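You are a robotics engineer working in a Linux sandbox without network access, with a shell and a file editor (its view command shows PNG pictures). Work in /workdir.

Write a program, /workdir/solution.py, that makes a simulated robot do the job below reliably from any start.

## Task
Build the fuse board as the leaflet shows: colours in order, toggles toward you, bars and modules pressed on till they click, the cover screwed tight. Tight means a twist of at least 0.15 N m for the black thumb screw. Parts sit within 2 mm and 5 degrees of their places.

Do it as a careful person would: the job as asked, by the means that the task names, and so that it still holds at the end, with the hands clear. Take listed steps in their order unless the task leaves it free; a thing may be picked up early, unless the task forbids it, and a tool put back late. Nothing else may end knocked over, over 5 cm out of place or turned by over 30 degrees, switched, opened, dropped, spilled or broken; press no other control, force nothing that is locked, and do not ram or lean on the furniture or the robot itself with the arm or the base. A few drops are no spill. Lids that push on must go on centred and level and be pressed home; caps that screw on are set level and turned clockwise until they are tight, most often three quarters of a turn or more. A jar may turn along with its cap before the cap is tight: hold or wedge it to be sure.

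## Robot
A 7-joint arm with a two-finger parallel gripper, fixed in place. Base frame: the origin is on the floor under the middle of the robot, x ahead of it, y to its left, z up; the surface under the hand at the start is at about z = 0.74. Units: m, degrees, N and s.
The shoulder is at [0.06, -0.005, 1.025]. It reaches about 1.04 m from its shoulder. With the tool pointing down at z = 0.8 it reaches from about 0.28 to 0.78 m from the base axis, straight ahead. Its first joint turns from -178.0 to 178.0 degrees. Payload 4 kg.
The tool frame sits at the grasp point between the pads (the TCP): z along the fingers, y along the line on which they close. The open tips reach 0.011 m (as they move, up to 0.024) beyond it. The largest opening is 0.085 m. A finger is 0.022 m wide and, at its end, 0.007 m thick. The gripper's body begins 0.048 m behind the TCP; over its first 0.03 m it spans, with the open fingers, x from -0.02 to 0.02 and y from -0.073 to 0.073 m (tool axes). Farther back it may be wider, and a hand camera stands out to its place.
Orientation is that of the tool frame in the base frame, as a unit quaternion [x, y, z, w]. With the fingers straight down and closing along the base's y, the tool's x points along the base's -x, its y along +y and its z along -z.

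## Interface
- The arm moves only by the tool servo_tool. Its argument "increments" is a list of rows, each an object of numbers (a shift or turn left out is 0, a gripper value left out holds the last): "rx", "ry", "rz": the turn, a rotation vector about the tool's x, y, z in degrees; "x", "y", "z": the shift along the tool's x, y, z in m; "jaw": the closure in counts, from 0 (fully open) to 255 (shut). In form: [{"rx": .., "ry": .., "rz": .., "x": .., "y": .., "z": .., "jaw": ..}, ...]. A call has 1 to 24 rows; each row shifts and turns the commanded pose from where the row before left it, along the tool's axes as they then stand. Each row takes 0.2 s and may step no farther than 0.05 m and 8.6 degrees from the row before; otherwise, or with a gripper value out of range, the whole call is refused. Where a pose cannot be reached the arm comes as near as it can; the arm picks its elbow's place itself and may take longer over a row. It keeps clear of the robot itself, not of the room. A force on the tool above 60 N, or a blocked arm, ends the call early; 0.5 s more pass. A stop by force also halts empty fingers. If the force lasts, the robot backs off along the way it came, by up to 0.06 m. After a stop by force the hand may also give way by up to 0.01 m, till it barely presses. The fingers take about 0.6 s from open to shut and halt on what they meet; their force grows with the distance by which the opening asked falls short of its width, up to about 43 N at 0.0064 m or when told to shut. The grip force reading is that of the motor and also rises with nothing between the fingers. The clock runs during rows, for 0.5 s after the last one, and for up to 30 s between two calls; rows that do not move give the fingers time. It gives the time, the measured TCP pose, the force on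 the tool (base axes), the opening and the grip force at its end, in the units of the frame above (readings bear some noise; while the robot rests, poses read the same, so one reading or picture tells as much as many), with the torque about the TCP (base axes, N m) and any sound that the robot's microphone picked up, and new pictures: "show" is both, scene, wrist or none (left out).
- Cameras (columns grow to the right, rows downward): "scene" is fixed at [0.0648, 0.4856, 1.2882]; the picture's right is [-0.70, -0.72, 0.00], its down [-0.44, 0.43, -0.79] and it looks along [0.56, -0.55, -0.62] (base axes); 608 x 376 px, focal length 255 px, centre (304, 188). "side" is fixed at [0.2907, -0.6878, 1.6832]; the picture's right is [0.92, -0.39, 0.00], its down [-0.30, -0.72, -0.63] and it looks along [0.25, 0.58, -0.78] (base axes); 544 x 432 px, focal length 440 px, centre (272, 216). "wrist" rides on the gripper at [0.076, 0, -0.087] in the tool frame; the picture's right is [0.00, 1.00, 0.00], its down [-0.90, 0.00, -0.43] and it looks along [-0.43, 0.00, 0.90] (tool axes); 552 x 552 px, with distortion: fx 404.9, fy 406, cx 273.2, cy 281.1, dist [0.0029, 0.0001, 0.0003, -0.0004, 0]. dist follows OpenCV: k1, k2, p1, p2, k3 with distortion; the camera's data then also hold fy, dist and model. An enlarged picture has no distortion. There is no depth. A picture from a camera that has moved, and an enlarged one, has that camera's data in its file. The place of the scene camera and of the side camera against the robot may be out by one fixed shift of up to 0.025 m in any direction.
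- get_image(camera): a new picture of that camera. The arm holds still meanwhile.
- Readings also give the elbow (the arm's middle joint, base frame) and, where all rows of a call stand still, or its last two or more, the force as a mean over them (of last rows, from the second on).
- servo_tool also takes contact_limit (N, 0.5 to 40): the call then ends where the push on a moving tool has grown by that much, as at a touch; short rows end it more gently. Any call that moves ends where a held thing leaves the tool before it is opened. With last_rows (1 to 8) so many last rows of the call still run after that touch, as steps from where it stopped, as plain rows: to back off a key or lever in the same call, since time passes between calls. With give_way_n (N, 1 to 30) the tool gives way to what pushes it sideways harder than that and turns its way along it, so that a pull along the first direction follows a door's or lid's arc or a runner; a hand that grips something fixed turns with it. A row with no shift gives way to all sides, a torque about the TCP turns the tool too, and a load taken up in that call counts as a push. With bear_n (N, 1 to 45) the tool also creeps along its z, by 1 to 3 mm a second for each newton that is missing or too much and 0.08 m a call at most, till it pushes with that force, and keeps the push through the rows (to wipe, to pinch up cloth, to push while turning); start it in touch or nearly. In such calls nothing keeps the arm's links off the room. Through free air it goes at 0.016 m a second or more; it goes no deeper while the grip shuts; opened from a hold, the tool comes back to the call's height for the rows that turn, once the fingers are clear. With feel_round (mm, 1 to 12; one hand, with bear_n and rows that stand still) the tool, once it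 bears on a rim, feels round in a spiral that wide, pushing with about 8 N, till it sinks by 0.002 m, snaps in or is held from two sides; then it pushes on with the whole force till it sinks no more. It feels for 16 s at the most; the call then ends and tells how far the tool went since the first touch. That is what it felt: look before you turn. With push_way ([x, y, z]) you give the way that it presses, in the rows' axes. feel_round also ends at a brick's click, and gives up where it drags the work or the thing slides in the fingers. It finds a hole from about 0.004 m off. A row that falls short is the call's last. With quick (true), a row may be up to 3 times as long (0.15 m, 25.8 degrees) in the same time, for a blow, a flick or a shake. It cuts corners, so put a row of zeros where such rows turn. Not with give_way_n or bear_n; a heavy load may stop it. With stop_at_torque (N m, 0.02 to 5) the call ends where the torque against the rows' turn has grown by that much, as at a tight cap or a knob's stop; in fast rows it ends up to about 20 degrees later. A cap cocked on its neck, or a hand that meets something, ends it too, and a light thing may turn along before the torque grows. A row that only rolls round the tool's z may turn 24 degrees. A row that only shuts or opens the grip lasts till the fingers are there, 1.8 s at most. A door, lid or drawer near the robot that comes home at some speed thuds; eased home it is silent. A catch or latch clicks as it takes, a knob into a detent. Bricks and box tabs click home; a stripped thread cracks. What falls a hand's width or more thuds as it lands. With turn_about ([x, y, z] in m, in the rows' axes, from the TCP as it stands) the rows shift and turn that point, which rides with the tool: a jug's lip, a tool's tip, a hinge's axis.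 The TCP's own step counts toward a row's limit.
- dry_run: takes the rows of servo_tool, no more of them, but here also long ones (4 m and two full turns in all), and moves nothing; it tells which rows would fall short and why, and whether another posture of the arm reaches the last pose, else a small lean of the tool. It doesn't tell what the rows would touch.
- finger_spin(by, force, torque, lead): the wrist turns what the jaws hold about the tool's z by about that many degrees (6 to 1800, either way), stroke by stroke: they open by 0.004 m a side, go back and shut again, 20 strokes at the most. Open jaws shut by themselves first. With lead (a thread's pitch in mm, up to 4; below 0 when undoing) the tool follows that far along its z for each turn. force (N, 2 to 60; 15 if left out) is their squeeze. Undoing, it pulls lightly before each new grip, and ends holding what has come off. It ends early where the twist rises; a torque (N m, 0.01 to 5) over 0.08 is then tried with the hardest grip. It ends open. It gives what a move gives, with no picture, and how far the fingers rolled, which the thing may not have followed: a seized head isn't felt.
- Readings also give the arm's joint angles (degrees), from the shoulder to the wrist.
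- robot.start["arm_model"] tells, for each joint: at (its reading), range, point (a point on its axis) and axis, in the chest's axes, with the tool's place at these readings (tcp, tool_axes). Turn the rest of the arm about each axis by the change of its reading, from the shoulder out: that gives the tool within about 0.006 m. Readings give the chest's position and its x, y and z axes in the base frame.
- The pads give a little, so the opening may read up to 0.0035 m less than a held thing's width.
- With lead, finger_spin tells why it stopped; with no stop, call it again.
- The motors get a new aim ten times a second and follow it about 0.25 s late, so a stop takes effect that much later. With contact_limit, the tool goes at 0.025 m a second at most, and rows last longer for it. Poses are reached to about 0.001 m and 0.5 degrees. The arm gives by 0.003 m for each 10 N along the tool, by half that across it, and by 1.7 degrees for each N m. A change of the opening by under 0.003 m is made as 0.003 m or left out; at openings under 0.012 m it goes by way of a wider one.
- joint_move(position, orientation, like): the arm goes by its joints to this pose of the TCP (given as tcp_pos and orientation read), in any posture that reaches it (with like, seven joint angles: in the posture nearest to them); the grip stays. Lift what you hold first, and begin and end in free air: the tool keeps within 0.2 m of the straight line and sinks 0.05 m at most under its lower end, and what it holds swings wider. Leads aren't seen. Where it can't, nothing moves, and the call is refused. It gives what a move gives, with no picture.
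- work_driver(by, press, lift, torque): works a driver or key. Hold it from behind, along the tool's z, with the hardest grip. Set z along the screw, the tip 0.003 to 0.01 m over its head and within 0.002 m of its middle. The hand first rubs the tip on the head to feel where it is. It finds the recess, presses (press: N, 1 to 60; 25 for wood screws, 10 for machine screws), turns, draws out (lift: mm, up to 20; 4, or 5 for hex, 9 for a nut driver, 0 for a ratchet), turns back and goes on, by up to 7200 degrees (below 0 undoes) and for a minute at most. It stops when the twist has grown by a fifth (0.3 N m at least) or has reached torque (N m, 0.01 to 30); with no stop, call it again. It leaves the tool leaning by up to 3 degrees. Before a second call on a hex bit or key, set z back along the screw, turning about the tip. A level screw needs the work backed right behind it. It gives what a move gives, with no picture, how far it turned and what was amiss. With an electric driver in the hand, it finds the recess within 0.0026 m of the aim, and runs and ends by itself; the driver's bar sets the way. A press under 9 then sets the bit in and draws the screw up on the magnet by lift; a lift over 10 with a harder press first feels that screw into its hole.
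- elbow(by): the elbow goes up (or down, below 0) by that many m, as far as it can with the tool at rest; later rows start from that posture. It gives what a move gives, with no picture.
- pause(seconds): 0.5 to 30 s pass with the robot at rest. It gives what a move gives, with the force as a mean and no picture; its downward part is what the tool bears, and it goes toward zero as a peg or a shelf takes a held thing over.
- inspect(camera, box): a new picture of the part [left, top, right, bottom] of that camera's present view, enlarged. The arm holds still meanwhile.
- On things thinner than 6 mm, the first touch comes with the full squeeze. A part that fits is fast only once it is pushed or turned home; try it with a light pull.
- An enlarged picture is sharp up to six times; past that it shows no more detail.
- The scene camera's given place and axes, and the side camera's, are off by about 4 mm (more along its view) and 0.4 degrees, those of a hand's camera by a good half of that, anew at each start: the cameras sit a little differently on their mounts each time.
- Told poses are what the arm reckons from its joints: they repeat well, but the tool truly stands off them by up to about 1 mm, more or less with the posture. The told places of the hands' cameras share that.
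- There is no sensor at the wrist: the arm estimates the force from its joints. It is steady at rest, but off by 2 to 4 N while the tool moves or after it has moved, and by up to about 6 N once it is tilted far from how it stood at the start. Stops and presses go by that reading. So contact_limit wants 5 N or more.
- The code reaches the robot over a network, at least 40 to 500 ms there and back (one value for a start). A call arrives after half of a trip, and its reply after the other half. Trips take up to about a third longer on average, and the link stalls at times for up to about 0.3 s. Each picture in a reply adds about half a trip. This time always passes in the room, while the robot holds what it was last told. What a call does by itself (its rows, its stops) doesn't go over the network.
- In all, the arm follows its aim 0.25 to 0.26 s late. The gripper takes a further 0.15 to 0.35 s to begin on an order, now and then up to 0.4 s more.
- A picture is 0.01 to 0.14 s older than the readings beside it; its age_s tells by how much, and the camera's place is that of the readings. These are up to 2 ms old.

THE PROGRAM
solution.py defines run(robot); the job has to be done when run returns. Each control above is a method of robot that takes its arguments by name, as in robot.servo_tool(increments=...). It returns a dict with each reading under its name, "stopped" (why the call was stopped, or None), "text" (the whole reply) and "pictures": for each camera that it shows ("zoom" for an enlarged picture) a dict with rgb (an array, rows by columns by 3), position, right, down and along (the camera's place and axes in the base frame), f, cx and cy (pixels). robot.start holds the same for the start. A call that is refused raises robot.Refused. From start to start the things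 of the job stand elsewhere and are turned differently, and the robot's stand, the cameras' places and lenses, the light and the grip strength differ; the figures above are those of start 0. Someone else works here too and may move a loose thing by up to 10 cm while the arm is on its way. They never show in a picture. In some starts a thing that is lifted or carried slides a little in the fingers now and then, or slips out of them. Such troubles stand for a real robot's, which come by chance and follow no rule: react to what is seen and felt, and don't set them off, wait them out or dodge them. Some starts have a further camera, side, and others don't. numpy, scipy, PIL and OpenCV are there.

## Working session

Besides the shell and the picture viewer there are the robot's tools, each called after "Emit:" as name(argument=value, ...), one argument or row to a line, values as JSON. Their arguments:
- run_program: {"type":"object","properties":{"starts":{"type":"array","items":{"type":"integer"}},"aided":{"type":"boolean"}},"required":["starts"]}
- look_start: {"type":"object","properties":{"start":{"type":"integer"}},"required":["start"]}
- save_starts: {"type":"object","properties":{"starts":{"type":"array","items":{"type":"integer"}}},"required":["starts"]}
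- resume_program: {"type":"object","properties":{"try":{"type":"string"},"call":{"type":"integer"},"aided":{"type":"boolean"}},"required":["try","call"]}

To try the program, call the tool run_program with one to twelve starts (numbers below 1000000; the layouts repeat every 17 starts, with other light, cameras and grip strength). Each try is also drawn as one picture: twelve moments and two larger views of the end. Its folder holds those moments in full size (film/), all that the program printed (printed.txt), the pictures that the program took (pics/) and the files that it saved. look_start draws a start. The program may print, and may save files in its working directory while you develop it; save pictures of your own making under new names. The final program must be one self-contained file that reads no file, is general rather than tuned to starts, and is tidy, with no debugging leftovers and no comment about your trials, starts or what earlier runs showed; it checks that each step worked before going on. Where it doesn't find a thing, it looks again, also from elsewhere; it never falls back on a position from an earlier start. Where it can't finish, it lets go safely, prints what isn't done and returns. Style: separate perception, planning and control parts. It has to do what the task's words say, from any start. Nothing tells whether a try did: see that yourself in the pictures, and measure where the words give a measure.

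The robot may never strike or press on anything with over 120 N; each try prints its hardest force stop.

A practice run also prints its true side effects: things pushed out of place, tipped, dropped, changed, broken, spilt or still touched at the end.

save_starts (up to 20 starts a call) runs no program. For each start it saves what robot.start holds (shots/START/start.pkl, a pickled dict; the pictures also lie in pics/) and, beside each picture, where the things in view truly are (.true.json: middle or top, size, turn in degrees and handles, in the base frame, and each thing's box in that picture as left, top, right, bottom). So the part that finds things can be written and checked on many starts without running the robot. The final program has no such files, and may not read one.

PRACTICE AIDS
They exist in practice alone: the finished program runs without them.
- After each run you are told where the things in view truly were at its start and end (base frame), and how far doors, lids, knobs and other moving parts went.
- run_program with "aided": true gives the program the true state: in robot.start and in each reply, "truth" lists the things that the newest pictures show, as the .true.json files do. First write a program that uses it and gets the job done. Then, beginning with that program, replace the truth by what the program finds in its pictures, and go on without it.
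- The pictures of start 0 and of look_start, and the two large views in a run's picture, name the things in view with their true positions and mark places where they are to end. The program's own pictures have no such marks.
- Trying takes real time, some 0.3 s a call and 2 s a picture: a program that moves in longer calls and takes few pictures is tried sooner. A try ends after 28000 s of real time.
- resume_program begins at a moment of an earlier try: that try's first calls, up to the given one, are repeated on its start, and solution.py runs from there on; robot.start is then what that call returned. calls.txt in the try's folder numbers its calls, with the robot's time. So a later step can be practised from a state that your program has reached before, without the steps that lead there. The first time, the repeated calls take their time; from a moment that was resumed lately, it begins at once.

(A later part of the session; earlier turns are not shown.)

View /workdir/v/ins.png

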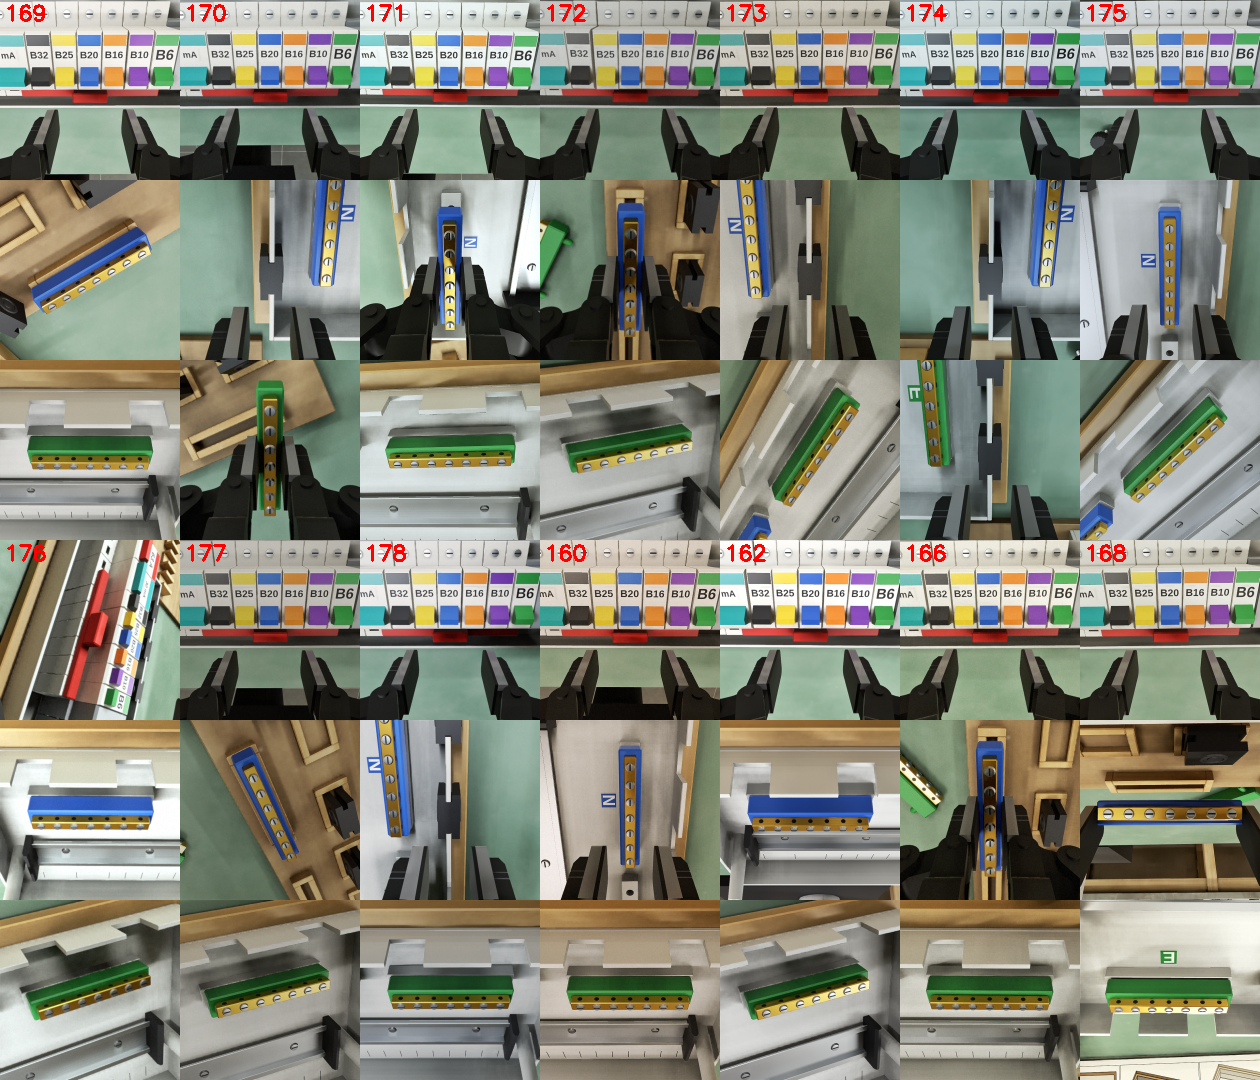

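View /workdir/v/ends.png

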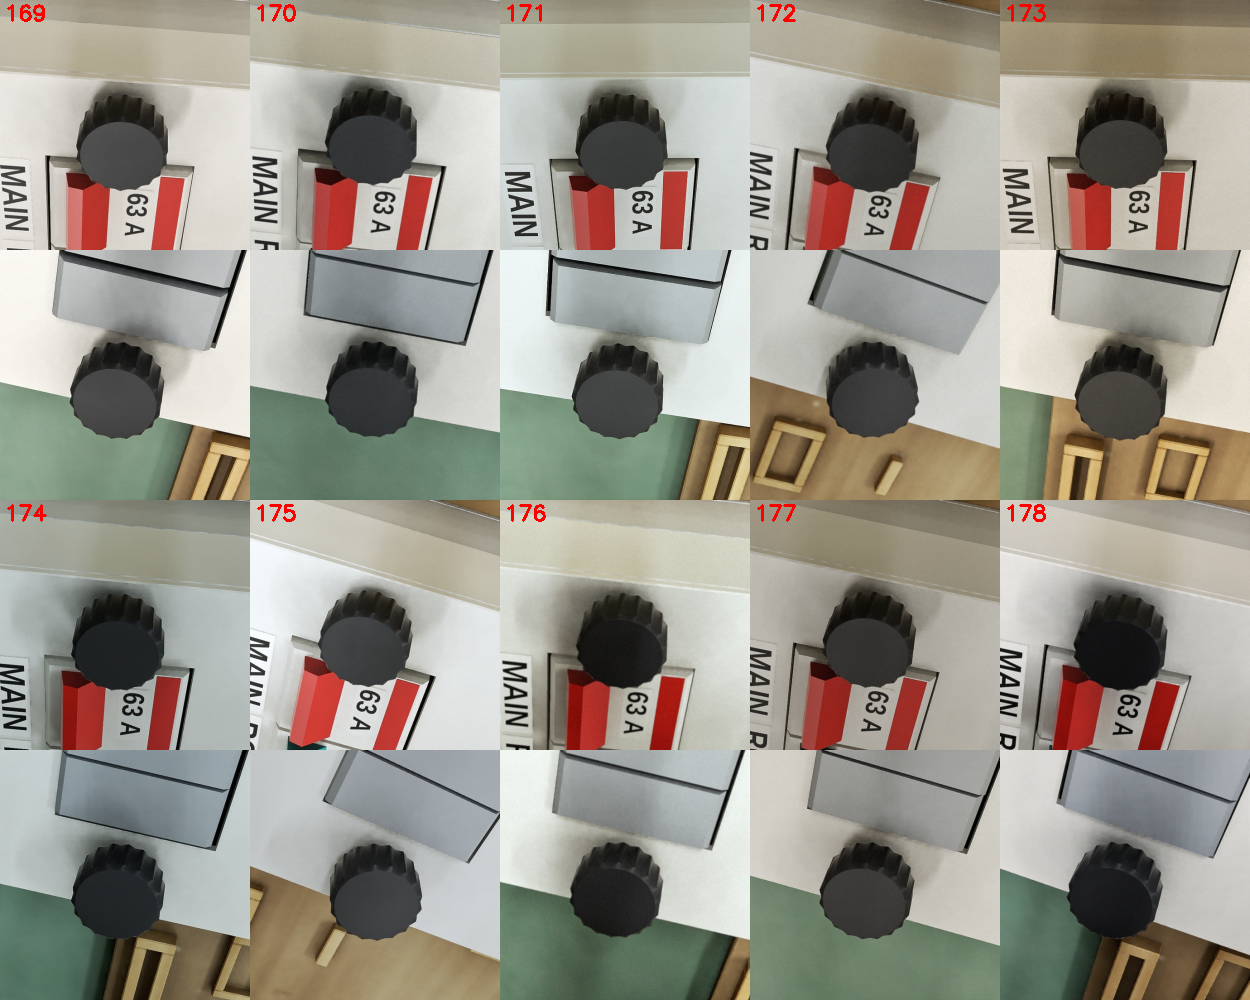

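```bash
cd /workdir; python - <<'EOF'
import glob,cv2,numpy as np,re
rows=[]
for run,k in (('033_start169',27),('033_start171',26),('033_start172',29),('033_start177',24),('033_start170',36),('032_start166',27),('032_start168',25)):
    pics=sorted(glob.glob(f'/workdir/runs/{run}/pics/*zoom*.png'),key=lambda f:int(re.findall(r'\d+',f.split('/')[-1])[0]))
    ims=[cv2.resize(cv2.imread(pics[q]),(160,160),interpolation=cv2.INTER_AREA) for q in range(k+1,k+8)]
    cv2.putText(ims[0],run[-3:],(4,20),0,.7,(0,0,255),2); rows.append(np.hstack(ims))
cv2.imwrite('v/bars.png',np.vstack(rows))
EOF
for k in "slipped out" "slid in" "not where" "been moved" "did not get" "in the way" "does not sit"; do echo "$k: $(cat runs/033_*/printed.txt | grep -c "$k") in $(grep -l "$k" runs/033_*/printed.txt | wc -l) tries"; done
```

```text
slipped out: 15 in 5 tries
slid in: 7 in 5 tries
not where: 2 in 2 tries
been moved: 1 in 1 tries
did not get: 1 in 1 tries
in the way: 1 in 1 tries
does not sit: 1 in 1 tries
```

View /workdir/runs/033_start178/film.png

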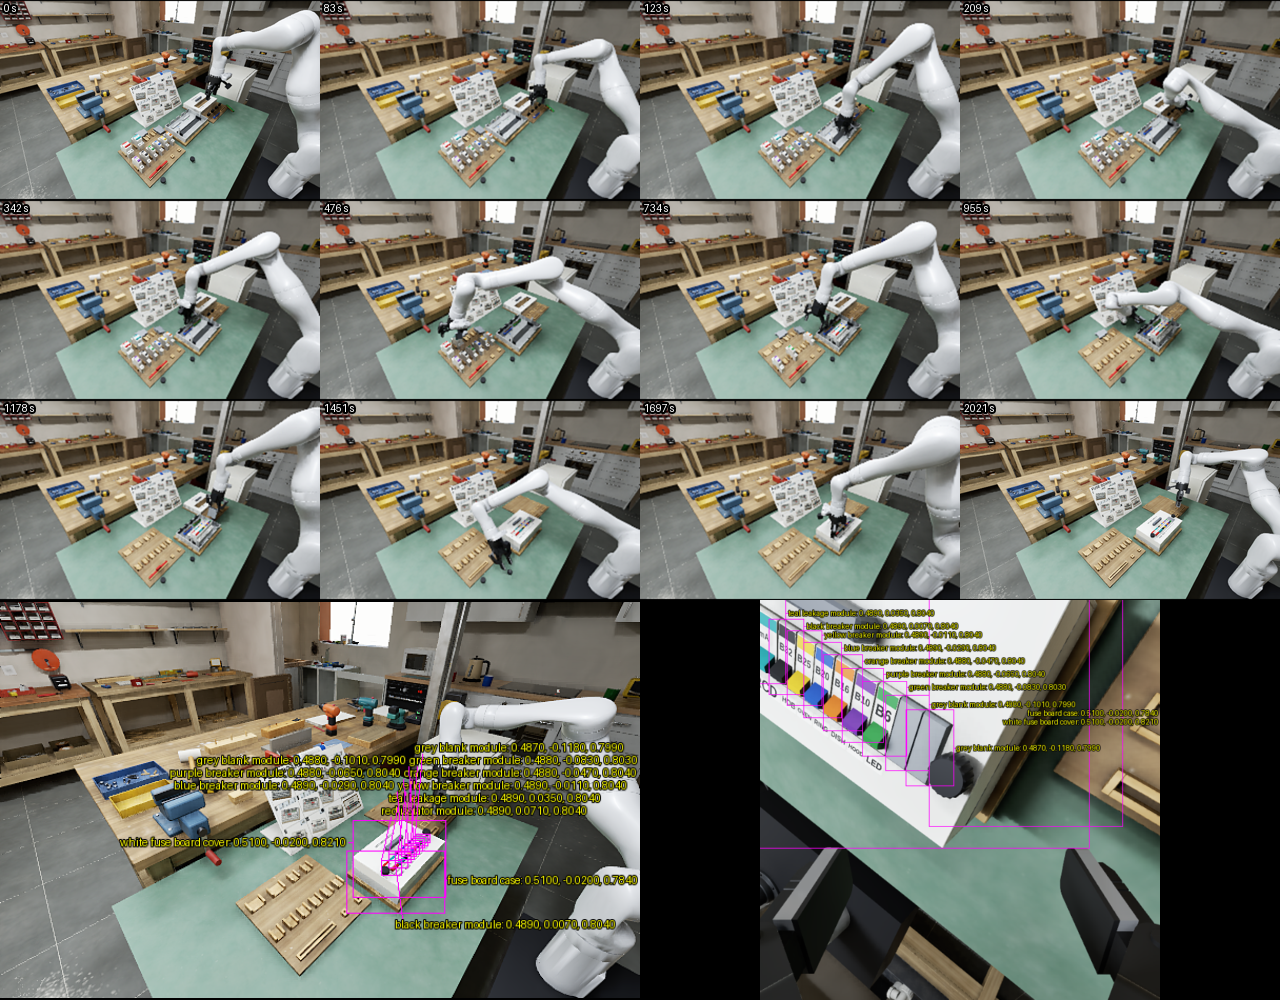

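View /workdir/v/bars.png

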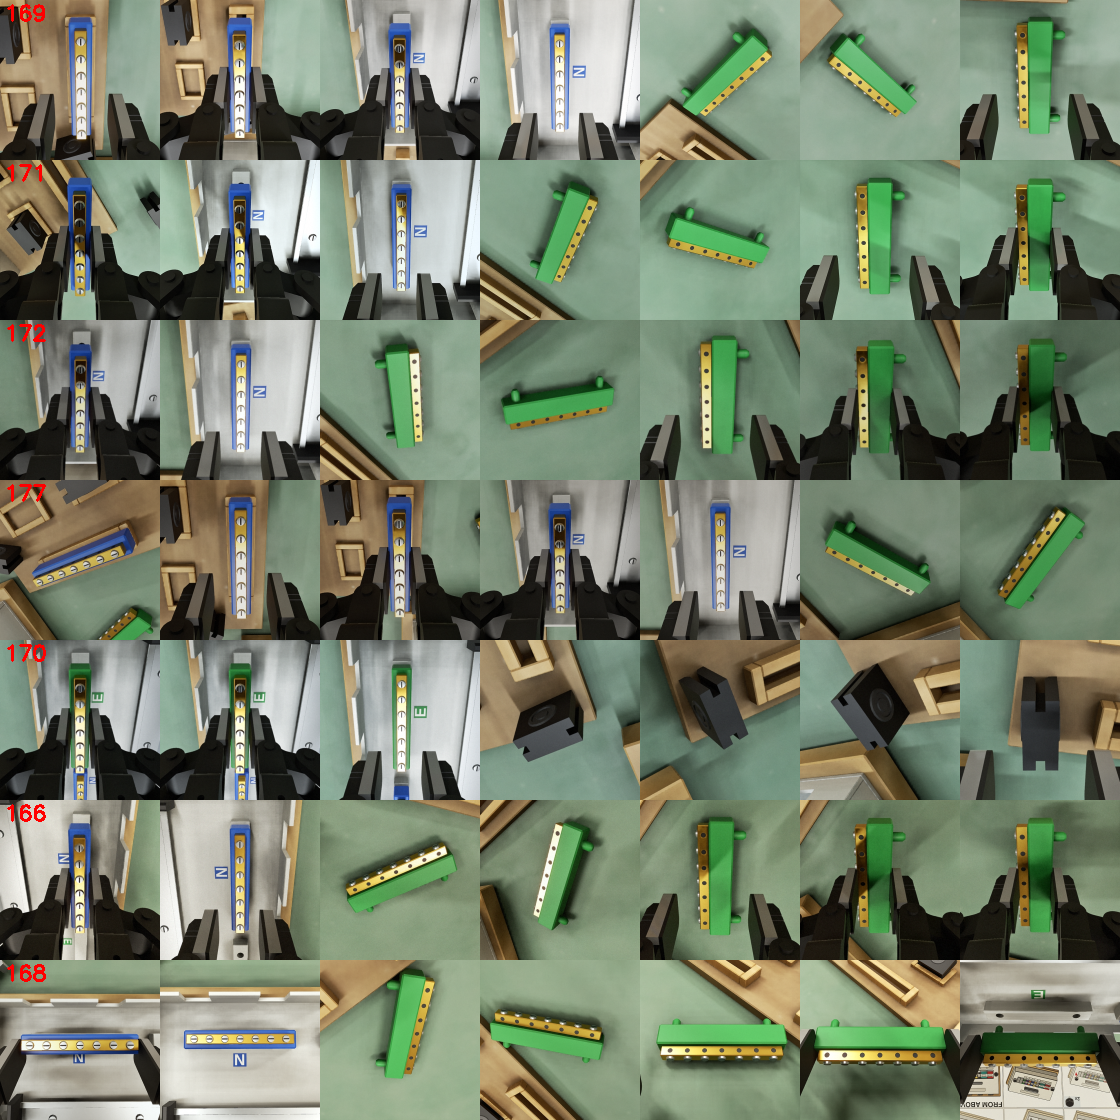

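```bash
cd /workdir; cmp solution.py runs/033_start178/solution.py && echo "solution.py is the tested file"; grep -c -E "DEV|pickle|open\(" solution.py
```

```text
solution.py is the tested file
0
```

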